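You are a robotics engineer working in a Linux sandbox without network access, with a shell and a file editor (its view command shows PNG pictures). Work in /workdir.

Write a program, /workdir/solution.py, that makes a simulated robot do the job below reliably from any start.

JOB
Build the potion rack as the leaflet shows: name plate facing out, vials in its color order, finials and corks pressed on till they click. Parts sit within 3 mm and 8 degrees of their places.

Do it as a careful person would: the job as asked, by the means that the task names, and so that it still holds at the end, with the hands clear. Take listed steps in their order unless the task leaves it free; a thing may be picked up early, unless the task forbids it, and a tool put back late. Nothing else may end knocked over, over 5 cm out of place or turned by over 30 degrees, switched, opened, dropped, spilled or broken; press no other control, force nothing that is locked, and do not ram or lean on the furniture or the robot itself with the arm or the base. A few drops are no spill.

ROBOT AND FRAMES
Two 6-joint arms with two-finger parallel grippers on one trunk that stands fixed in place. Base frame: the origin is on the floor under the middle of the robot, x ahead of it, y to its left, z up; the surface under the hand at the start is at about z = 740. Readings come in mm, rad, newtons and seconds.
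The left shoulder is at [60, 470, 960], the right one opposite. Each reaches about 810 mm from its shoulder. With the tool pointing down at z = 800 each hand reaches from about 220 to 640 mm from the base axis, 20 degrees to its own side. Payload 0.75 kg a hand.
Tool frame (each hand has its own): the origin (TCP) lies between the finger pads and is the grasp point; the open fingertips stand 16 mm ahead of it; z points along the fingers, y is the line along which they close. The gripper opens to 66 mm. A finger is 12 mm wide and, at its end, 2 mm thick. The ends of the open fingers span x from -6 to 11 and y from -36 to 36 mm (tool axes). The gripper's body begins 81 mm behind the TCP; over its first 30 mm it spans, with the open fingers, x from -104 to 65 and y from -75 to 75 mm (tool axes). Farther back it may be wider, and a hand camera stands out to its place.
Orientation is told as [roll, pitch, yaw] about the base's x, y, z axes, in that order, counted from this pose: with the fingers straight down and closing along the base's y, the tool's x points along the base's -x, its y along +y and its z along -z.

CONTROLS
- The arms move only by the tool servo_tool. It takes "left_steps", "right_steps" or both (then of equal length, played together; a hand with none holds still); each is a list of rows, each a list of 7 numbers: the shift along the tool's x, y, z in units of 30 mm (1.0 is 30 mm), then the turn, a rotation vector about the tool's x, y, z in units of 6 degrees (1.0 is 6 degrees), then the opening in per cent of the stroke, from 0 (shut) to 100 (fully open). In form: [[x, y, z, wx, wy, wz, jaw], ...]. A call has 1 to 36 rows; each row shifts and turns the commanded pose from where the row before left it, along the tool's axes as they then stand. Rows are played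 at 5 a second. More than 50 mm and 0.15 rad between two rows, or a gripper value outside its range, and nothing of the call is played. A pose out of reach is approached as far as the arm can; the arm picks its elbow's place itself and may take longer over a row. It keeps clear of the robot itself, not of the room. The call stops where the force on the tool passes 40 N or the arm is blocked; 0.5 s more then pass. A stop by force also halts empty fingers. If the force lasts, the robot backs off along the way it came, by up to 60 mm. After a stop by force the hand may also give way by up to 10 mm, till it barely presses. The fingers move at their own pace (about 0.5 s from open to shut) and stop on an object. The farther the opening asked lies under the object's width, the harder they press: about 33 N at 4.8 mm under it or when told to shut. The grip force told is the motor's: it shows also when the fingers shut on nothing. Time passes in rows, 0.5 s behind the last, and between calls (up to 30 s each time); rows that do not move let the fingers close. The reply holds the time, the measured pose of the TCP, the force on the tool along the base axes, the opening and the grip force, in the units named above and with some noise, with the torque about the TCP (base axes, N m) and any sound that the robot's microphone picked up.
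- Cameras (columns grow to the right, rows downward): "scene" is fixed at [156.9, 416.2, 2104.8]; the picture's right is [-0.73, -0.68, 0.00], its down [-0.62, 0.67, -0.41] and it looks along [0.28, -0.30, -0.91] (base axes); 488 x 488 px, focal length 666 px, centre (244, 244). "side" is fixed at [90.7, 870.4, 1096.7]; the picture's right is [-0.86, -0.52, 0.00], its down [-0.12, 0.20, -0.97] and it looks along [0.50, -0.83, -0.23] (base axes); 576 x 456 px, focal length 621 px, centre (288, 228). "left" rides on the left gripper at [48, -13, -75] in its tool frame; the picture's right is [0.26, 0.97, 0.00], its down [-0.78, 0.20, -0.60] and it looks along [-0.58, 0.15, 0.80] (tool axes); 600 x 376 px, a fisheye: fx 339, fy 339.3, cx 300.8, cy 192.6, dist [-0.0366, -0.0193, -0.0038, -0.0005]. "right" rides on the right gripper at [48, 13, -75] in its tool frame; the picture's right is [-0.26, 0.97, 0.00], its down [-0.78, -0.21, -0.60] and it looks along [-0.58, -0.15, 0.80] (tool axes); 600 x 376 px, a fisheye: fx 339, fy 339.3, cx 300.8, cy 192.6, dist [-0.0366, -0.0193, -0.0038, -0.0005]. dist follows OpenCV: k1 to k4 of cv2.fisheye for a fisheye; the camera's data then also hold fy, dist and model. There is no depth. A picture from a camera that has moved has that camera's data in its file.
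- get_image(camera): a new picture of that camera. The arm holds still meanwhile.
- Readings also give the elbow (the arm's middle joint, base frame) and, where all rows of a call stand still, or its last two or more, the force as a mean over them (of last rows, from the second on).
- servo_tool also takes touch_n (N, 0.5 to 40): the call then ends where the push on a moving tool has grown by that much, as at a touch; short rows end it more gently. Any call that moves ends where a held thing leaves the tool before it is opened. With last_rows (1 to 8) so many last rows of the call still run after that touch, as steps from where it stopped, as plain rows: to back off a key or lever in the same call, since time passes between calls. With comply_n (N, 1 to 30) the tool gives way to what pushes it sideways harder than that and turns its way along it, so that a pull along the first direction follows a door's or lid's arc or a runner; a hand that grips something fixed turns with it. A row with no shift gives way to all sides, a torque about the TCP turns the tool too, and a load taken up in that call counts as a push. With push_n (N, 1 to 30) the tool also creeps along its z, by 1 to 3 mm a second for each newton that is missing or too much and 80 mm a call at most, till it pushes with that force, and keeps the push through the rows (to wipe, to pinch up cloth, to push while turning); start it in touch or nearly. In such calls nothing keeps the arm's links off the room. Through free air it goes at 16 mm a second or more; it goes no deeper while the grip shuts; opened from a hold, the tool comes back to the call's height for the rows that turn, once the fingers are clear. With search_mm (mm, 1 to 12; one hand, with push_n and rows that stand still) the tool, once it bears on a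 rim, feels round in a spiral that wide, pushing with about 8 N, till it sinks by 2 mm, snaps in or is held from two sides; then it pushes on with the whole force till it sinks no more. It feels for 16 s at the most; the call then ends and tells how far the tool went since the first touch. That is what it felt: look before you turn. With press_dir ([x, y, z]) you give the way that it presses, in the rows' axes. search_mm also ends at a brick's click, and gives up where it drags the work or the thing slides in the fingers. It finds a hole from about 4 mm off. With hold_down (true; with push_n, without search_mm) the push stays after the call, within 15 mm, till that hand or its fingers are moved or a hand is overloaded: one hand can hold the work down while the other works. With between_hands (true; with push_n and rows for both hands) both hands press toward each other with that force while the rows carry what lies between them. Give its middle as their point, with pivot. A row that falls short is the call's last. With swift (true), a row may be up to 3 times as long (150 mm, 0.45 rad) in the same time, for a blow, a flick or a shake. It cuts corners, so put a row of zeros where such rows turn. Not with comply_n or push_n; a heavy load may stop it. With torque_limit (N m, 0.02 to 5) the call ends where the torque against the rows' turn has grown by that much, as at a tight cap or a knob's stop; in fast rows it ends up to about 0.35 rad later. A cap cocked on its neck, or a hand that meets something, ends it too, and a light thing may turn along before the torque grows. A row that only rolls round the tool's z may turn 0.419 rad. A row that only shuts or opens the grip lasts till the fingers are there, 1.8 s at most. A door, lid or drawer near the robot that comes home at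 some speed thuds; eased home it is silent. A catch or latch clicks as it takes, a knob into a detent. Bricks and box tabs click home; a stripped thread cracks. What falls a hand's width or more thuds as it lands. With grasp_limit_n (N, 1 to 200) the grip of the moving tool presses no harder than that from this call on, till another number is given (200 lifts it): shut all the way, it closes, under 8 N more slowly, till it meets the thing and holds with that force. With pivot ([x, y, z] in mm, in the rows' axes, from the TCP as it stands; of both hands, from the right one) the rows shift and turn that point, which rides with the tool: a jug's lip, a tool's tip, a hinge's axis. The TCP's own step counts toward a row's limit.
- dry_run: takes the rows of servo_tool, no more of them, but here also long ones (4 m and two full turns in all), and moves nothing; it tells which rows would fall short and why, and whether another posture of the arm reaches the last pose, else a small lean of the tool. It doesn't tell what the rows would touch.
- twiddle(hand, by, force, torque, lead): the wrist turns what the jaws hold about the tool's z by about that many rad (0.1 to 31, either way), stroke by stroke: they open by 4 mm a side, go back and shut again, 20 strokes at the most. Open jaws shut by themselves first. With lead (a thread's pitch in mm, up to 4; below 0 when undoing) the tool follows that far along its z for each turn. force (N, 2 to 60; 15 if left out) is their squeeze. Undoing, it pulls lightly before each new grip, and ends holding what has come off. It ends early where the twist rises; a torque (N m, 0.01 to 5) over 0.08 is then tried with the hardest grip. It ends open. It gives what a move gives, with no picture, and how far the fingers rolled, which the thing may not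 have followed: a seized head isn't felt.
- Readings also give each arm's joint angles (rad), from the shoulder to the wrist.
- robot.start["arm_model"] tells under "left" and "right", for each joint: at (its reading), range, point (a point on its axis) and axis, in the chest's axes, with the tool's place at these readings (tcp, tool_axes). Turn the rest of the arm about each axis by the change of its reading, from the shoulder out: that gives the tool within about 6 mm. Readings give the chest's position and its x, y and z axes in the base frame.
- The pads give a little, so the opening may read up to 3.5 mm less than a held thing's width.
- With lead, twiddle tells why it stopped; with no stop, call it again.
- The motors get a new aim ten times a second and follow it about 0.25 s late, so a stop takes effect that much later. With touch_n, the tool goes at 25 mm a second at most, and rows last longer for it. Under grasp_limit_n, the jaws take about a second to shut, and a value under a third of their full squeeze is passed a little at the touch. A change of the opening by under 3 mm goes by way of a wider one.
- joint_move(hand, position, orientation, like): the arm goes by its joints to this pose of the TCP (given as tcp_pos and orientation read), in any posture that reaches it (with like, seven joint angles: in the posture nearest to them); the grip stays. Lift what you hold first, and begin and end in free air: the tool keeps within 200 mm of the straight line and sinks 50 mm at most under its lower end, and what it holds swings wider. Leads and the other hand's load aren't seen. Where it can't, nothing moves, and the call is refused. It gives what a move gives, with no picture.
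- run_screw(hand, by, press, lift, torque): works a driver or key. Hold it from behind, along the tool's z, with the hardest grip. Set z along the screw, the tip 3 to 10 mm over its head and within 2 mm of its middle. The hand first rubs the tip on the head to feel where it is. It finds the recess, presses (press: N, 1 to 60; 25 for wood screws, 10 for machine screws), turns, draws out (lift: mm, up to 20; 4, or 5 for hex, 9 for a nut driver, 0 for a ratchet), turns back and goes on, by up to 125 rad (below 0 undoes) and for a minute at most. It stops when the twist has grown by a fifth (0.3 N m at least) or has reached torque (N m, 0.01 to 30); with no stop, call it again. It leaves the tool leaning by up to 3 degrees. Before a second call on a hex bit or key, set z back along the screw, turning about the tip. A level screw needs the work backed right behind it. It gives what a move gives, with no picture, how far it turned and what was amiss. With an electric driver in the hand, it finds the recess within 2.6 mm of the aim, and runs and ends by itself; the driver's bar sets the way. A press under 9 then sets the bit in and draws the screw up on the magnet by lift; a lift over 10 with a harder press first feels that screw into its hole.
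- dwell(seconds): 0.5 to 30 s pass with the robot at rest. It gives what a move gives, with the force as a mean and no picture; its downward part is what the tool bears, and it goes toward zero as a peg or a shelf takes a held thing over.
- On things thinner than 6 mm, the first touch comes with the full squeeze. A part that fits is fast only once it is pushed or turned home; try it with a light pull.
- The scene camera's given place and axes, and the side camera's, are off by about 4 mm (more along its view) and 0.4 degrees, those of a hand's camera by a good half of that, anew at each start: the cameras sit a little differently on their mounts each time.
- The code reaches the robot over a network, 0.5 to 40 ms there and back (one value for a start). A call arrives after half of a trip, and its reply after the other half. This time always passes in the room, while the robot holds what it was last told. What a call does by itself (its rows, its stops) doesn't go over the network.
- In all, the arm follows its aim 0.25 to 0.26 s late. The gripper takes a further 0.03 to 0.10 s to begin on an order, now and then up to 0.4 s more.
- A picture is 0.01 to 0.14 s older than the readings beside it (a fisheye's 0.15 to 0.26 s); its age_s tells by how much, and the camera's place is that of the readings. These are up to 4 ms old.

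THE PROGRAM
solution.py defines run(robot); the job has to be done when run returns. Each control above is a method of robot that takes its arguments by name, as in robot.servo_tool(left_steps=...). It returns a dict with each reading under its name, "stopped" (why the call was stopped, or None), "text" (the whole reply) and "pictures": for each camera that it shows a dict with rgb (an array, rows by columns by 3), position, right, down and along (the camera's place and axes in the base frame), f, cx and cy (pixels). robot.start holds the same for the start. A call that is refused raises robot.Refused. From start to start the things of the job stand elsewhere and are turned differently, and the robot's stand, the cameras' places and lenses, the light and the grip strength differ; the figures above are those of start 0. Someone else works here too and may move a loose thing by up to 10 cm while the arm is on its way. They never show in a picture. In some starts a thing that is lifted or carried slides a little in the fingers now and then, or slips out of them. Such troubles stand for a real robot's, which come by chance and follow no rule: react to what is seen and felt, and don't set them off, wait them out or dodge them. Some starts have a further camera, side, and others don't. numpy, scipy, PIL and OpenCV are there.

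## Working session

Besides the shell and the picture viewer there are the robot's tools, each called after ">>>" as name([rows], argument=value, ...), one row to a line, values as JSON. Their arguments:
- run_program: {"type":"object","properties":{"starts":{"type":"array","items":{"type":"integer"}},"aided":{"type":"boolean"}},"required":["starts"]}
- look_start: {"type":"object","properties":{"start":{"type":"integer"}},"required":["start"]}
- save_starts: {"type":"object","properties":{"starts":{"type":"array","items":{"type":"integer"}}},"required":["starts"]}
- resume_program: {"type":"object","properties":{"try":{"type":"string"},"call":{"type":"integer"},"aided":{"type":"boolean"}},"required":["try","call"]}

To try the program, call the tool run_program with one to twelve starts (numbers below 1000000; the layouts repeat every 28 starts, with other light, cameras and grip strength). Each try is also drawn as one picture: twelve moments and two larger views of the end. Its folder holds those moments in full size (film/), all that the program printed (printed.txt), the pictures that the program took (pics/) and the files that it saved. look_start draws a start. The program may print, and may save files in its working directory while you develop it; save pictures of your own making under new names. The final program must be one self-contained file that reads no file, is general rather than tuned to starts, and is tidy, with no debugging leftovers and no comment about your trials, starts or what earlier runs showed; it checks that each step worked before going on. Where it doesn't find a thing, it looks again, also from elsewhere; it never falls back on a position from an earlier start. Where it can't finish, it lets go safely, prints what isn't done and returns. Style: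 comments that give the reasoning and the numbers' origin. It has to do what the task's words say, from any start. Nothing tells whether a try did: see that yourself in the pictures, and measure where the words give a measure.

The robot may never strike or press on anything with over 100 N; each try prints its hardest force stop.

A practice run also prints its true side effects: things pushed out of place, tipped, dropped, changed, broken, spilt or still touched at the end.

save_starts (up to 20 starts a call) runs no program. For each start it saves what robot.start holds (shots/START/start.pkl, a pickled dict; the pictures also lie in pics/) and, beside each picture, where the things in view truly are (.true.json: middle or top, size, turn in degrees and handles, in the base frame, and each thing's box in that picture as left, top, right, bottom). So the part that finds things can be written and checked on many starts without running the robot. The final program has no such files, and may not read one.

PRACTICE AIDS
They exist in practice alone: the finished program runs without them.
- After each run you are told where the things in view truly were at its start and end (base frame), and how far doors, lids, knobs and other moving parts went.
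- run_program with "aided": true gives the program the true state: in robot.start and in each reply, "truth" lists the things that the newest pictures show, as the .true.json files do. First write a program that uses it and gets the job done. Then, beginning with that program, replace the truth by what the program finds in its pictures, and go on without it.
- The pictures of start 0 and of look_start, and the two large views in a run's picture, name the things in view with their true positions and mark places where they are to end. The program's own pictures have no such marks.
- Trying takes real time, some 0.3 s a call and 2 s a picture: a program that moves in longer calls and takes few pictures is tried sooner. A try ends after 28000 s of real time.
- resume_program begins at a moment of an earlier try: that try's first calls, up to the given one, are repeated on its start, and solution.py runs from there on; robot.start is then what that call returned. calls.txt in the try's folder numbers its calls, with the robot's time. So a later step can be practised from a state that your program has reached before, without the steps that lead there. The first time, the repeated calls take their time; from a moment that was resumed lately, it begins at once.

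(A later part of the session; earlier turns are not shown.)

>>> run_program(starts=[104,77,69,70,73,56,58,74,83], aided=true)

```text
start 104: the program ran to its end; ended at 1067 s after 564 calls; force stops 0; side effects: none; picture: runs/020_start104/film.png
truly, at the start (base frame, mm): name plate middle [570.0, -170.0, 771.0], turned -90.0 degrees; rack rail middle [600.0, 60.0, 765.0], turned -90.0 degrees; turned post middle [688.0, 145.0, 753.0], turned -99.0 degrees; turned post middle [304.0, 117.0, 773.0], turned -25.0 degrees; red vial middle [364.0, 245.0, 795.0], turned -75.0 degrees; yellow vial middle [374.0, 397.0, 784.0], turned 150.0 degrees; green vial middle [531.0, 254.0, 795.0], turned 21.0 degrees; blue vial middle [526.0, 411.0, 753.0], turned -173.0 degrees; purple vial middle [473.0, 413.0, 784.0], turned 101.0 degrees; acorn finial middle [289.0, -67.0, 755.0], turned 90.0 degrees; acorn finial middle [338.0, -171.0, 766.0], turned 35.0 degrees; cork stopper middle [349.0, -112.0, 763.0], turned -1.0 degrees; cork stopper middle [620.0, -287.0, 763.0], turned -110.0 degrees; cork stopper middle [657.0, -105.0, 752.0], turned 169.0 degrees; cork stopper middle [469.0, -343.0, 752.0], turned 176.0 degrees; cork stopper middle [695.0, -222.0, 752.0], turned 21.0 degrees
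truly, at the end (base frame, mm): name plate middle [442.0, 38.0, 779.0], turned -90.0 degrees; rack rail middle [482.0, 38.0, 809.0], turned -90.0 degrees; turned post middle [482.0, -84.0, 791.0], turned -99.0 degrees; turned post middle [481.0, 160.0, 791.0], turned -102.0 degrees; red vial middle [481.0, 125.0, 809.0], turned -170.0 degrees; yellow vial middle [482.0, 82.0, 809.0], turned 24.0 degrees; green vial middle [482.0, 39.0, 809.0], turned -103.0 degrees; blue vial middle [481.0, -5.0, 809.0], turned -123.0 degrees; purple vial middle [482.0, -47.0, 809.0], turned 2.0 degrees; acorn finial middle [481.0, 160.0, 829.0], turned -82.0 degrees; acorn finial middle [482.0, -84.0, 829.0], turned 50.0 degrees; cork stopper middle [481.0, 125.0, 855.0], turned -89.0 degrees; cork stopper middle [481.0, -5.0, 855.0], turned -127.0 degrees; cork stopper middle [482.0, 82.0, 855.0], turned -139.0 degrees; cork stopper middle [482.0, -47.0, 855.0], turned -168.0 degrees; cork stopper middle [482.0, 39.0, 855.0], turned 56.0 degrees
corks: the cork isn't home yet
The rack is built.
built 16 calls 564 sim 1067 real 1596 (robot 1379) cpu 169

start 77: the program ran to its end; ended at 1117 s after 602 calls; force stops 0; side effects: none; picture: runs/020_start77/film.png
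truly, at the start (base frame, mm): name plate middle [570.0, -170.0, 771.0], turned -90.0 degrees; rack rail middle [600.0, 60.0, 765.0], turned -90.0 degrees; turned post middle [488.0, 327.0, 787.0], turned -42.0 degrees; turned post middle [663.0, 252.0, 773.0], turned 17.0 degrees; red vial middle [590.0, 268.0, 795.0], turned 155.0 degrees; yellow vial middle [360.0, 77.0, 795.0], turned 125.0 degrees; green vial middle [605.0, 325.0, 798.0], turned -90.0 degrees; blue vial middle [537.0, 267.0, 795.0], turned -162.0 degrees; purple vial middle [358.0, 271.0, 795.0], turned -41.0 degrees; acorn finial middle [344.0, -310.0, 755.0], turned -107.0 degrees; acorn finial middle [294.0, -12.0, 755.0], turned -42.0 degrees; cork stopper middle [474.0, -137.0, 763.0], turned -178.0 degrees; cork stopper middle [401.0, 53.0, 763.0], turned 0.0 degrees; cork stopper middle [359.0, -54.0, 763.0], turned 139.0 degrees; cork stopper middle [331.0, -240.0, 763.0], turned -78.0 degrees; cork stopper middle [671.0, -114.0, 750.0], turned -86.0 degrees
truly, at the end (base frame, mm): name plate middle [439.0, 37.0, 779.0], turned -90.0 degrees; rack rail middle [479.0, 37.0, 809.0], turned -90.0 degrees; turned post middle [479.0, 159.0, 791.0], turned -65.0 degrees; turned post middle [479.0, -85.0, 791.0], turned 126.0 degrees; red vial middle [479.0, 123.0, 809.0], turned -125.0 degrees; yellow vial middle [478.0, 80.0, 809.0], turned -21.0 degrees; green vial middle [480.0, 38.0, 809.0], turned -126.0 degrees; blue vial middle [480.0, -6.0, 809.0], turned 146.0 degrees; purple vial middle [479.0, -49.0, 809.0], turned -12.0 degrees; acorn finial middle [479.0, -85.0, 829.0], turned -170.0 degrees; acorn finial middle [479.0, 159.0, 829.0], turned -74.0 degrees; cork stopper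 middle [479.0, -49.0, 855.0], turned -164.0 degrees; cork stopper middle [479.0, 123.0, 855.0], turned 55.0 degrees; cork stopper middle [478.0, 80.0, 855.0], turned 154.0 degrees; cork stopper middle [480.0, -6.0, 855.0], turned -89.0 degrees; cork stopper middle [480.0, 38.0, 855.0], turned 47.0 degrees
red vial: the red can't be seen in the hand
The rack is built.
built 16 calls 602 sim 1116 real 1676 (robot 1449) cpu 184

start 69: the program ran to its end; ended at 1007 s after 516 calls; force stops 0; side effects: none; picture: runs/020_start69/film.png
truly, at the start (base frame, mm): name plate middle [570.0, -220.0, 771.0], turned -90.0 degrees; rack rail middle [600.0, 10.0, 765.0], turned -90.0 degrees; turned post middle [291.0, 186.0, 773.0], turned 84.0 degrees; turned post middle [466.0, 232.0, 784.0], turned -147.0 degrees; red vial middle [314.0, 339.0, 784.0], turned 4.0 degrees; yellow vial middle [364.0, 1.0, 795.0], turned 166.0 degrees; green vial middle [356.0, 45.0, 795.0], turned 178.0 degrees; blue vial middle [535.0, 199.0, 795.0], turned -73.0 degrees; purple vial middle [331.0, 238.0, 795.0], turned 153.0 degrees; acorn finial middle [347.0, -136.0, 766.0], turned 90.0 degrees; acorn finial middle [349.0, -245.0, 766.0], turned -66.0 degrees; cork stopper middle [322.0, -386.0, 752.0], turned 9.0 degrees; cork stopper middle [371.0, -371.0, 752.0], turned -163.0 degrees; cork stopper middle [422.0, -374.0, 752.0], turned 134.0 degrees; cork stopper middle [341.0, -178.0, 763.0], turned -176.0 degrees; cork stopper middle [543.0, -93.0, 763.0], turned 175.0 degrees
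truly, at the end (base frame, mm): name plate middle [441.0, -14.0, 779.0], turned -90.0 degrees; rack rail middle [480.0, -15.0, 809.0], turned -90.0 degrees; turned post middle [481.0, 107.0, 791.0], turned 35.0 degrees; turned post middle [479.0, -137.0, 791.0], turned -43.0 degrees; red vial middle [480.0, 71.0, 809.0], turned -96.0 degrees; yellow vial middle [481.0, 29.0, 809.0], turned 46.0 degrees; green vial middle [480.0, -16.0, 809.0], turned -150.0 degrees; blue vial middle [480.0, -58.0, 809.0], turned -158.0 degrees; purple vial middle [479.0, -101.0, 809.0], turned 178.0 degrees; acorn finial middle [481.0, 107.0, 829.0], turned 100.0 degrees; acorn finial middle [479.0, -137.0, 829.0], turned -125.0 degrees; cork stopper middle [480.0, -16.0, 855.0], turned -26.0 degrees; cork stopper middle [481.0, 29.0, 855.0], turned -142.0 degrees; cork stopper middle [479.0, -101.0, 855.0], turned 98.0 degrees; cork stopper middle [480.0, -58.0, 855.0], turned 178.0 degrees; cork stopper middle [480.0, 71.0, 855.0], turned 133.0 degrees
The rack is built.
built 16 calls 516 sim 1006 real 1389 (robot 1211) cpu 145

start 70: the program ran to its end; ended at 965 s after 507 calls; force stops 0; side effects: none; picture: runs/020_start70/film.png
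truly, at the start (base frame, mm): name plate middle [570.0, -220.0, 771.0], turned -90.0 degrees; rack rail middle [600.0, 10.0, 765.0], turned -90.0 degrees; turned post middle [539.0, 110.0, 784.0], turned 81.0 degrees; turned post middle [304.0, -9.0, 773.0], turned 28.0 degrees; red vial middle [471.0, 347.0, 784.0], turned -22.0 degrees; yellow vial middle [603.0, 221.0, 795.0], turned 31.0 degrees; green vial middle [366.0, 82.0, 795.0], turned -52.0 degrees; blue vial middle [544.0, 58.0, 795.0], turned -21.0 degrees; purple vial middle [373.0, 201.0, 795.0], turned 153.0 degrees; acorn finial middle [492.0, -342.0, 766.0], turned -156.0 degrees; acorn finial middle [657.0, -337.0, 755.0], turned -175.0 degrees; cork stopper middle [444.0, -198.0, 763.0], turned 48.0 degrees; cork stopper middle [315.0, -118.0, 752.0], turned -104.0 degrees; cork stopper middle [296.0, -204.0, 752.0], turned 112.0 degrees; cork stopper middle [519.0, -385.0, 752.0], turned -12.0 degrees; cork stopper middle [306.0, -296.0, 752.0], turned 9.0 degrees
truly, at the end (base frame, mm): name plate middle [440.0, -12.0, 779.0], turned -90.0 degrees; rack rail middle [480.0, -13.0, 809.0], turned -90.0 degrees; turned post middle [480.0, -135.0, 791.0], turned -82.0 degrees; turned post middle [480.0, 109.0, 791.0], turned -40.0 degrees; red vial middle [479.0, 73.0, 809.0], turned -119.0 degrees; yellow vial middle [480.0, 31.0, 809.0], turned -69.0 degrees; green vial middle [481.0, -13.0, 809.0], turned -56.0 degrees; blue vial middle [480.0, -56.0, 809.0], turned -109.0 degrees; purple vial middle [480.0, -98.0, 809.0], turned -161.0 degrees; acorn finial middle [480.0, -135.0, 829.0], turned 149.0 degrees; acorn finial middle [480.0, 109.0, 829.0], turned 154.0 degrees; cork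 stopper middle [480.0, -56.0, 855.0], turned 66.0 degrees; cork stopper middle [479.0, 73.0, 855.0], turned -7.0 degrees; cork stopper middle [481.0, -13.0, 855.0], turned 90.0 degrees; cork stopper middle [480.0, 31.0, 855.0], turned 85.0 degrees; cork stopper middle [480.0, -98.0, 855.0], turned 21.0 degrees
The rack is built.
built 16 calls 507 sim 964 real 1413 (robot 1223) cpu 140

start 73: the program ran to its end; ended at 996 s after 519 calls; force stops 0; side effects: none; picture: runs/020_start73/film.png
truly, at the start (base frame, mm): name plate middle [620.0, -270.0, 771.0], turned -90.0 degrees; rack rail middle [650.0, -40.0, 765.0], turned -90.0 degrees; turned post middle [626.0, 158.0, 784.0], turned -36.0 degrees; turned post middle [451.0, 281.0, 773.0], turned -141.0 degrees; red vial middle [720.0, 248.0, 784.0], turned 166.0 degrees; yellow vial middle [686.0, 168.0, 795.0], turned -113.0 degrees; green vial middle [573.0, 155.0, 795.0], turned -15.0 degrees; blue vial middle [357.0, 34.0, 784.0], turned -8.0 degrees; purple vial middle [410.0, 160.0, 795.0], turned -135.0 degrees; acorn finial middle [352.0, -126.0, 755.0], turned -60.0 degrees; acorn finial middle [347.0, -422.0, 755.0], turned -113.0 degrees; cork stopper middle [348.0, -73.0, 752.0], turned -18.0 degrees; cork stopper middle [387.0, -293.0, 763.0], turned -27.0 degrees; cork stopper middle [431.0, -209.0, 763.0], turned -79.0 degrees; cork stopper middle [420.0, -138.0, 763.0], turned -88.0 degrees; cork stopper middle [530.0, -414.0, 752.0], turned 50.0 degrees
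truly, at the end (base frame, mm): name plate middle [490.0, -63.0, 779.0], turned -90.0 degrees; rack rail middle [529.0, -63.0, 809.0], turned -91.0 degrees; turned post middle [529.0, -186.0, 791.0], turned 172.0 degrees; turned post middle [530.0, 58.0, 791.0], turned 161.0 degrees; red vial middle [530.0, 23.0, 809.0], turned 122.0 degrees; yellow vial middle [530.0, -20.0, 809.0], turned 126.0 degrees; green vial middle [530.0, -64.0, 809.0], turned 166.0 degrees; blue vial middle [530.0, -107.0, 809.0], turned 20.0 degrees; purple vial middle [529.0, -149.0, 809.0], turned -97.0 degrees; acorn finial middle [530.0, 58.0, 829.0], turned -92.0 degrees; acorn finial middle [529.0, -186.0, 829.0], turned 149.0 degrees; cork stopper middle [530.0, 23.0, 855.0], turned -55.0 degrees; cork stopper middle [529.0, -149.0, 855.0], turned -3.0 degrees; cork stopper middle [530.0, -107.0, 855.0], turned -57.0 degrees; cork stopper middle [530.0, -20.0, 855.0], turned -109.0 degrees; cork stopper middle [530.0, -64.0, 855.0], turned 69.0 degrees
The rack is built.
built 16 calls 519 sim 996 real 1345 (robot 1182) cpu 129

start 56: the program ran to its end; ended at 1161 s after 653 calls; force stops 0; side effects: none; picture: runs/020_start56/film.png
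truly, at the start (base frame, mm): name plate middle [620.0, -170.0, 771.0], turned -90.0 degrees; rack rail middle [650.0, 60.0, 765.0], turned -90.0 degrees; turned post middle [352.0, 252.0, 773.0], turned -112.0 degrees; turned post middle [357.0, 133.0, 773.0], turned -174.0 degrees; red vial middle [349.0, 191.0, 784.0], turned 125.0 degrees; yellow vial middle [519.0, 406.0, 784.0], turned 137.0 degrees; green vial middle [425.0, 255.0, 795.0], turned -118.0 degrees; blue vial middle [738.0, 368.0, 784.0], turned 3.0 degrees; purple vial middle [587.0, 270.0, 795.0], turned 144.0 degrees; acorn finial middle [663.0, -292.0, 766.0], turned -139.0 degrees; acorn finial middle [445.0, 20.0, 766.0], turned -132.0 degrees; cork stopper middle [336.0, -182.0, 752.0], turned 169.0 degrees; cork stopper middle [561.0, -294.0, 763.0], turned 18.0 degrees; cork stopper middle [419.0, -330.0, 752.0], turned -39.0 degrees; cork stopper middle [341.0, -47.0, 752.0], turned -42.0 degrees; cork stopper middle [562.0, -195.0, 763.0], turned -64.0 degrees
truly, at the end (base frame, mm): name plate middle [490.0, 36.0, 779.0], turned -90.0 degrees; rack rail middle [530.0, 36.0, 809.0], turned -90.0 degrees; turned post middle [530.0, -86.0, 791.0], turned -23.0 degrees; turned post middle [529.0, 158.0, 791.0], turned -137.0 degrees; red vial middle [528.0, 122.0, 809.0], turned 77.0 degrees; yellow vial middle [530.0, 79.0, 809.0], turned 19.0 degrees; green vial middle [530.0, 36.0, 809.0], turned -123.0 degrees; blue vial middle [529.0, -6.0, 809.0], turned -89.0 degrees; purple vial middle [530.0, -50.0, 809.0], turned 51.0 degrees; acorn finial middle [530.0, -86.0, 829.0], turned -137.0 degrees; acorn finial middle [529.0, 158.0, 829.0], turned -124.0 degrees; cork stopper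 middle [530.0, 79.0, 855.0], turned 111.0 degrees; cork stopper middle [529.0, -6.0, 855.0], turned 31.0 degrees; cork stopper middle [530.0, 36.0, 855.0], turned -19.0 degrees; cork stopper middle [528.0, 122.0, 855.0], turned -103.0 degrees; cork stopper middle [530.0, -50.0, 855.0], turned -58.0 degrees
posts: the post doesn't go in
green vial: the green has slipped too far in the fingers
green vial: the green is no longer where it was
The rack is built.
built 16 calls 653 sim 1160 real 1738 (robot 1531) cpu 162

start 58: the program ran to its end; ended at 979 s after 519 calls; force stops 0; side effects: none; picture: runs/020_start58/film.png
truly, at the start (base frame, mm): name plate middle [570.0, -220.0, 771.0], turned -90.0 degrees; rack rail middle [600.0, 10.0, 765.0], turned -90.0 degrees; turned post middle [365.0, -126.0, 784.0], turned 97.0 degrees; turned post middle [517.0, 162.0, 784.0], turned 6.0 degrees; red vial middle [696.0, 237.0, 784.0], turned -104.0 degrees; yellow vial middle [547.0, 332.0, 792.0], turned 53.0 degrees; green vial middle [415.0, 352.0, 784.0], turned 101.0 degrees; blue vial middle [291.0, -30.0, 784.0], turned 157.0 degrees; purple vial middle [475.0, 237.0, 795.0], turned 20.0 degrees; acorn finial middle [340.0, -167.0, 766.0], turned -107.0 degrees; acorn finial middle [613.0, -243.0, 766.0], turned -178.0 degrees; cork stopper middle [350.0, 14.0, 763.0], turned 70.0 degrees; cork stopper middle [702.0, -283.0, 752.0], turned -74.0 degrees; cork stopper middle [657.0, -224.0, 752.0], turned 113.0 degrees; cork stopper middle [514.0, -361.0, 752.0], turned 95.0 degrees; cork stopper middle [658.0, -317.0, 752.0], turned -115.0 degrees
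truly, at the end (base frame, mm): name plate middle [439.0, -14.0, 779.0], turned -90.0 degrees; rack rail middle [480.0, -14.0, 809.0], turned -90.0 degrees; turned post middle [480.0, -136.0, 791.0], turned 25.0 degrees; turned post middle [479.0, 108.0, 791.0], turned -70.0 degrees; red vial middle [479.0, 71.0, 809.0], turned 167.0 degrees; yellow vial middle [480.0, 29.0, 809.0], turned -94.0 degrees; green vial middle [479.0, -13.0, 809.0], turned -31.0 degrees; blue vial middle [479.0, -57.0, 809.0], turned -155.0 degrees; purple vial middle [479.0, -100.0, 809.0], turned 43.0 degrees; acorn finial middle [480.0, -136.0, 829.0], turned -150.0 degrees; acorn finial middle [479.0, 108.0, 829.0], turned -71.0 degrees; cork stopper middle [479.0, -100.0, 855.0], turned -140.0 degrees; cork stopper middle [480.0, 29.0, 855.0], turned -42.0 degrees; cork stopper middle [479.0, -13.0, 855.0], turned 176.0 degrees; cork stopper middle [479.0, -57.0, 855.0], turned 74.0 degrees; cork stopper middle [479.0, 71.0, 855.0], turned -54.0 degrees
The rack is built.
built 16 calls 519 sim 979 real 1385 (robot 1221) cpu 114

start 74: the program ran to its end; ended at 1045 s after 526 calls; force stops 0; side effects: none; picture: runs/020_start74/film.png
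truly, at the start (base frame, mm): name plate middle [570.0, -220.0, 771.0], turned -90.0 degrees; rack rail middle [600.0, 10.0, 765.0], turned -90.0 degrees; turned post middle [368.0, -53.0, 784.0], turned 29.0 degrees; turned post middle [382.0, 131.0, 784.0], turned -173.0 degrees; red vial middle [335.0, 196.0, 795.0], turned -136.0 degrees; yellow vial middle [592.0, 332.0, 792.0], turned -66.0 degrees; green vial middle [442.0, 349.0, 784.0], turned -83.0 degrees; blue vial middle [356.0, 334.0, 784.0], turned 102.0 degrees; purple vial middle [386.0, 33.0, 795.0], turned -29.0 degrees; acorn finial middle [312.0, -235.0, 755.0], turned 180.0 degrees; acorn finial middle [332.0, 35.0, 766.0], turned 164.0 degrees; cork stopper middle [429.0, -332.0, 763.0], turned -40.0 degrees; cork stopper middle [481.0, -182.0, 763.0], turned -92.0 degrees; cork stopper middle [531.0, -226.0, 763.0], turned 151.0 degrees; cork stopper middle [392.0, -373.0, 752.0], turned 170.0 degrees; cork stopper middle [369.0, -164.0, 763.0], turned 84.0 degrees
truly, at the end (base frame, mm): name plate middle [446.0, -17.0, 779.0], turned -88.0 degrees; rack rail middle [485.0, -16.0, 809.0], turned -88.0 degrees; turned post middle [490.0, -138.0, 791.0], turned -9.0 degrees; turned post middle [482.0, 106.0, 791.0], turned -33.0 degrees; red vial middle [483.0, 70.0, 809.0], turned 103.0 degrees; yellow vial middle [485.0, 27.0, 809.0], turned 139.0 degrees; green vial middle [486.0, -17.0, 809.0], turned 148.0 degrees; blue vial middle [487.0, -59.0, 809.0], turned -87.0 degrees; purple vial middle [488.0, -102.0, 809.0], turned -29.0 degrees; acorn finial middle [482.0, 106.0, 829.0], turned 111.0 degrees; acorn finial middle [490.0, -138.0, 829.0], turned 148.0 degrees; cork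 stopper middle [488.0, -102.0, 855.0], turned 5.0 degrees; cork stopper middle [485.0, 27.0, 855.0], turned -144.0 degrees; cork stopper middle [483.0, 70.0, 855.0], turned 140.0 degrees; cork stopper middle [487.0, -59.0, 855.0], turned -169.0 degrees; cork stopper middle [486.0, -17.0, 855.0], turned 91.0 degrees
corks: the cork was not caught
The rack is built.
built 16 calls 526 sim 1044 real 1697 (robot 1474) cpu 170

start 83: the program ran to its end; ended at 86 s after 40 calls; force stops 0; side effects: pr cork2 is still touched; picture: runs/020_start83/film.png
truly, at the start (base frame, mm): name plate middle [570.0, -220.0, 771.0], turned -90.0 degrees; rack rail middle [600.0, 10.0, 765.0], turned -90.0 degrees; turned post middle [354.0, -16.0, 784.0], turned 7.0 degrees; turned post middle [361.0, 187.0, 784.0], turned 47.0 degrees; red vial middle [363.0, 33.0, 795.0], turned -94.0 degrees; yellow vial middle [291.0, 15.0, 784.0], turned 18.0 degrees; green vial middle [389.0, 341.0, 784.0], turned 28.0 degrees; blue vial middle [644.0, 282.0, 795.0], turned -19.0 degrees; purple vial middle [326.0, 331.0, 784.0], turned 119.0 degrees; acorn finial middle [460.0, -256.0, 766.0], turned 46.0 degrees; acorn finial middle [382.0, -83.0, 766.0], turned 150.0 degrees; cork stopper middle [307.0, -228.0, 752.0], turned 167.0 degrees; cork stopper middle [548.0, -142.0, 763.0], turned -17.0 degrees; cork stopper middle [544.0, -55.0, 763.0], turned 49.0 degrees; cork stopper middle [350.0, -371.0, 750.0], turned -175.0 degrees; cork stopper middle [625.0, -278.0, 763.0], turned 163.0 degrees
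truly, at the end (base frame, mm): name plate middle [570.0, -220.0, 771.0], turned -90.0 degrees; rack rail middle [600.0, 10.0, 765.0], turned -90.0 degrees; turned post middle [354.0, -16.0, 784.0], turned 7.0 degrees; turned post middle [361.0, 187.0, 784.0], turned 47.0 degrees; red vial middle [363.0, 33.0, 795.0], turned -94.0 degrees; yellow vial middle [291.0, 15.0, 784.0], turned 18.0 degrees; green vial middle [389.0, 341.0, 784.0], turned 28.0 degrees; blue vial middle [644.0, 282.0, 795.0], turned -19.0 degrees; purple vial middle [326.0, 331.0, 784.0], turned 119.0 degrees; acorn finial middle [460.0, -256.0, 766.0], turned 46.0 degrees; acorn finial middle [382.0, -83.0, 766.0], turned 150.0 degrees; cork stopper middle [307.0, -228.0, 752.0], turned 167.0 degrees; cork stopper middle [548.0, -142.0, 763.0], turned -17.0 degrees; cork stopper middle [367.0, -151.0, 772.0], turned 14.0 degrees; cork stopper middle [350.0, -371.0, 750.0], turned -175.0 degrees; cork stopper middle [625.0, -278.0, 763.0], turned 163.0 degrees
Traceback (most recent call last):
  File "solution.py", line 2224, in run
    else: _run(F['spy'])
          ~~~~^^^^^^^^^^
  File "solution.py", line 2116, in run
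    build(cell)
    ~~~~~^^^^^^
  File "solution.py", line 2100, in build
    carry(cell, leg)
    ~~~~~^^^^^^^^^^^
  File "solution.py", line 1994, in carry
    set_down(cell, arm, place, leg.put)
    ~~~~~~~~^^^^^^^^^^^^^^^^^^^^^^^^^^^
  File "solution.py", line 1963, in set_down
    measure(cell, arm, need=2.0)
    ~~~~~~~^^^^^^^^^^^^^^^^^^^^^
  File "solution.py", line 1829, in measure
    note('measure', held.kind, len(views), fit=fit)    #dev
    ~~~~^^^^^^^^^^^^^^^^^^^^^^^^^^^^^^^^^^^^^^^^^^^
  File "solution.py", line 2157, in note
    if a[0]=='measure' and fit: s+=' in hand '+fmt((inverse(F['arm']().tool())@fit.M@fit.movers[0].T)[:3,3])
                                                            ~^^^^^^^
KeyError: 'arm'
built 0 calls 40 sim 86 real 144 (robot 88) cpu 24
```

View /workdir/runs/020_start74/film.png

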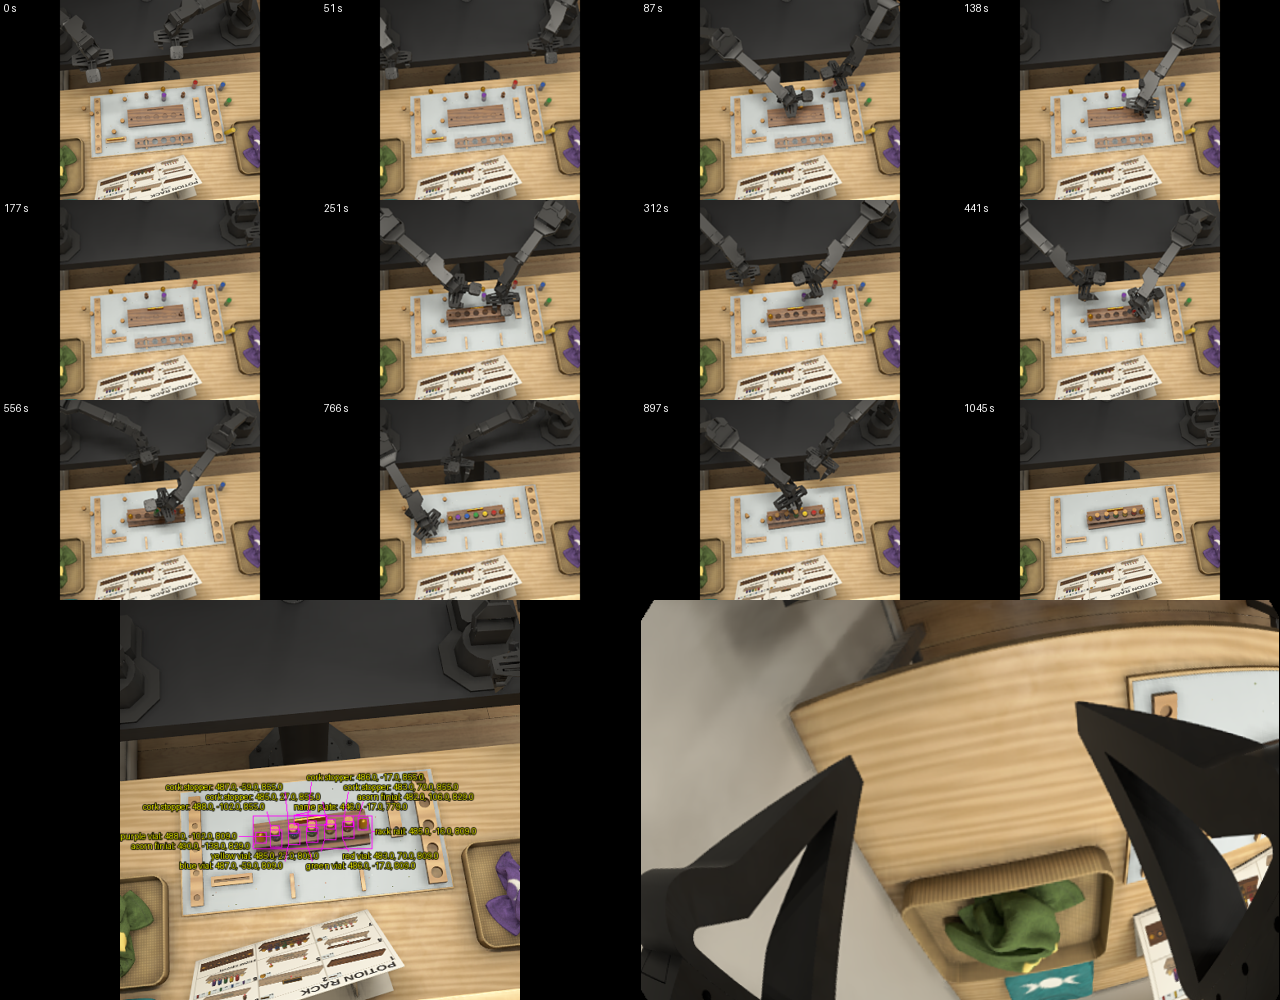

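```bash
cd /workdir; grep " is \[\|PLAN\|SETB" runs/020_start74/log.txt | sed 's/.*rack \(\[[^]]*\]\).*/\1/; s/.*PLAN \([a-z]*\).*/\n\1/' | grep -v " is " | tr '\n' ' ' | sed 's/  /\n/g' | sed 's/ 0.0 | -\?0.0 -\?0.0//g' | cut -c1-220
```

```text
 plate [-0.0 -0.1 -0.0 | 0.0 0.0 -0.0] [0.1 0.2 -0.0 | 0.0 0.0 -0.1]
post [0.1 0.0 -0.0 | 0.0 0.0 -0.0] [-0.1 0.2 -0.0 | -0.0 0.0 0.0]
post [0.2 0.3 -0.0 | -0.0 0.0 -0.0] [-0.4 0.2 -0.0 | 0.0 0.0 -0.1]
rail [-0.5 0.1 -0.0 | 0.0 0.0 -0.1] [-0.5 0.0 -0.0 | 0.0 0.0 -0.1] [-0.4 0.2 -0.0 | 0.0 0.0 -0.1]
finial [-0.4 0.2 -0.0 | 0.0 0.0 0.0]
finial
finial [-0.2 0.3 -0.0 | -0.0 0.0 -0.0]
red [-0.3 -0.2 -0.0 | -0.0 0.0 -0.0] [-0.4 -0.1 -0.0 | -0.0 0.0 -0.1]
yellow [-0.3 0.0 -0.0 | -0.0 0.0 -0.1] [-0.1 -0.3 -0.0 | -0.0 0.0 -0.2] [-0.3 -0.4 -0.0 | -0.0 0.0 -0.1]
green [-0.2 -0.0 -0.0 | -0.0 0.0 -0.1] [-0.1 0.4 -0.0 | -0.0 0.0 -0.2]
blue
blue [0.1 0.3 -0.0 | 0.0 0.0 -0.1] [5.6 -0.9 -0.0 | 0.0 0.0 2.1] [5.7 -1.5 -0.0 | 0.0 0.0 2.1]
purple [5.9 -1.3 -0.0 | 0.0 0.0 2.1] [5.4 -1.0 -0.0 | 0.0 0.0 2.0]
cork
387
 767 !! SETBACK the cork was not caught
cork [5.6 -1.2 -0.0 | 0.0 0.0 2.1]
cork [5.7 -1.1 -0.0 | 0.0 0.0 2.1]
cork [5.7 -1.2 2.0]
cork [5.7 -1.4 2.0]
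cork [5.7 -1.3 2.1] 
```

```bash
cd /workdir && ls runs/020_start74/film runs/020_start74 | head -40; python3 -c "
import cv2,numpy as np
T=[]
for r in('020_start74','020_start58'):
    im=cv2.imread(f'runs/{r}/film.png'); T.append(cv2.resize(im[790:880,230:400],None,fx=7,fy=7,interpolation=cv2.INTER_NEAREST))
cv2.imwrite('tmp/a.png',np.vstack(T))"; awk '$1>=300 && $1<=345' runs/020_start74/log.txt | cut -c1-200
```

```text
runs/020_start74:
calls.pkl
calls.txt
film
film.png
fits.pkl
log.txt
pics
printed.txt
solution.py
states.pkl
views.pkl

runs/020_start74/film:
00_0s.png
01_51s.png
02_87s.png
03_138s.png
04_177s.png
05_251s.png
06_312s.png
07_441s.png
08_556s.png
09_766s.png
10_897s.png
11_1045s.png
 300   583   look left board 0.98 n 402 rack 0.00 n 0 [-4.1 -0.2 -0.8 | -0.1 0.3 -0.4] slid [0.0 0.0 0.0]
 300   583 confirm blue fit#38 [300] share 0.48 n 24 [-0.0 -0.7 0.0 | -0.0 0.0 0.0] | est-true [0.4 -0.6 0.0] tilt 0
 301   586 at [0.1 -0.4 -1.4 | -0.2 0.1 0.3]
 302   587 gripped 24.50 | est-true [-0.4 0.3 -0.1] tilt 1
 309   608 measure blue 1 fit#39 [309] share 0.51 n 44 [0.1 0.3 -0.1 | 1.3 -0.0 0.0] in hand [-7.0 0.6 69.9]
 309   608 is [3.4 -4.3 21.9 | -0.1 -0.8 0.0] | est-true [-0.3 -0.2 21.9] tilt 1
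 312   614 set [2.5 -7.2 21.5 | -2.6 -1.0 -0.1] [1.7 -1.5 21.5] | est-true [-1.1 -1.4 21.7] tilt 3
 314   618 == PLAN blue [-111.1 -32.4 816.7] tilt 2 right cost 0.3 pick [-110.1 -35.1 844.4] h110 t4 put [-1.4 -46.6 837.5] h71 t7 SEAT 0.6s
 318   637 confirm blue fit#40 [318] share 0.52 n 29 [0.4 0.2 0.0 | 0.1 -1.2 0.1] | est-true [-1.7 -3.2 21.8] tilt 0
 319   640 at [-1.4 0.2 -0.7 | -0.2 -0.0 0.2]
 320   641 gripped 19.90 | est-true [-0.8 -2.7 21.5] tilt 3
 325   651   look left board 0.97 n 516 rack 0.35 n 216 [0.6 -0.4 0.5 | -0.1 0.0 -0.2] slid [0.0 0.0 0.0]
 327   655   look left board 0.88 n 293 rack 0.24 n 93 [0.1 0.1 -1.5 | -0.0 0.0 0.2] slid [0.0 0.0 0.0]
 327   655 measure blue 2 fit#41 [325, 327] share 0.90 n 154 [-0.0 -0.8 -20.9 | -4.3 2.1 -0.1] in hand [-14.7 -1.2 90.4]
 327   655 is [9.8 -11.5 46.3 | -3.8 1.0 0.0] rack [0.1 0.3 -0.0 | 0.0 0.0 -0.1] | est-true [-0.4 -0.3 -0.8] tilt 4
 330   660 hover 0.9 [-1.0 -0.1 -0.8 | 0.6 0.6 0.4]
 331   662 slid [0.6 0.1 -1.7] [-2.4 -5.4 3.5]
 332   663 slid [-5.1 5.9 -1.9] [-2.3 -3.7 3.7]
 333   665 dip [-5.2 8.6 -2.3] [0.1 -0.3 8.1] False
 334   665   look right board 0.99 n 196 rack 0.94 n 117 [0.3 -0.1 -0.1 | 0.1 -0.0 -0.1] slid [5.8 -1.0 0.0]
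 336   668   look left board 1.00 n 325 rack 0.70 n 399 [-0.1 -0.4 1.5 | 0.0 0.0 -0.2] slid [-0.4 -0.1 -0.0]
 338   671 measure blue 2 fit#42 [336, 338] share 0.85 n 141 [0.1 -0.2 0.6 | -0.7 -0.6 0.0] in hand [-14.9 1.5 89.7]
 338   671 is [-11.9 8.7 47.2 | -3.8 -3.3 -0.0] rack [5.6 -0.9 -0.0 | 0.0 0.0 2.1] | est-true [0.8 -0.3 -0.0] tilt 5
 340   675 hover 0.5 [0.1 -0.6 -1.4 | -0.3 0.0 0.0]
 341   677 slid [3.6 -2.3 -3.8] [0.6 1.2 1.7]
 342   679 dip [0.9 -2.7 -11.5] [-1.6 -0.7 0.8] True
 343   683 down [0.4 -0.4 -0.9 | -0.2 0.1 -0.3] [0.3 -0.6 4.4]
 344   684 press 3 [0.6 -0.3 -1.0 | 0.1 0.2 -0.1] [-0.7 -0.1 7.8]
```

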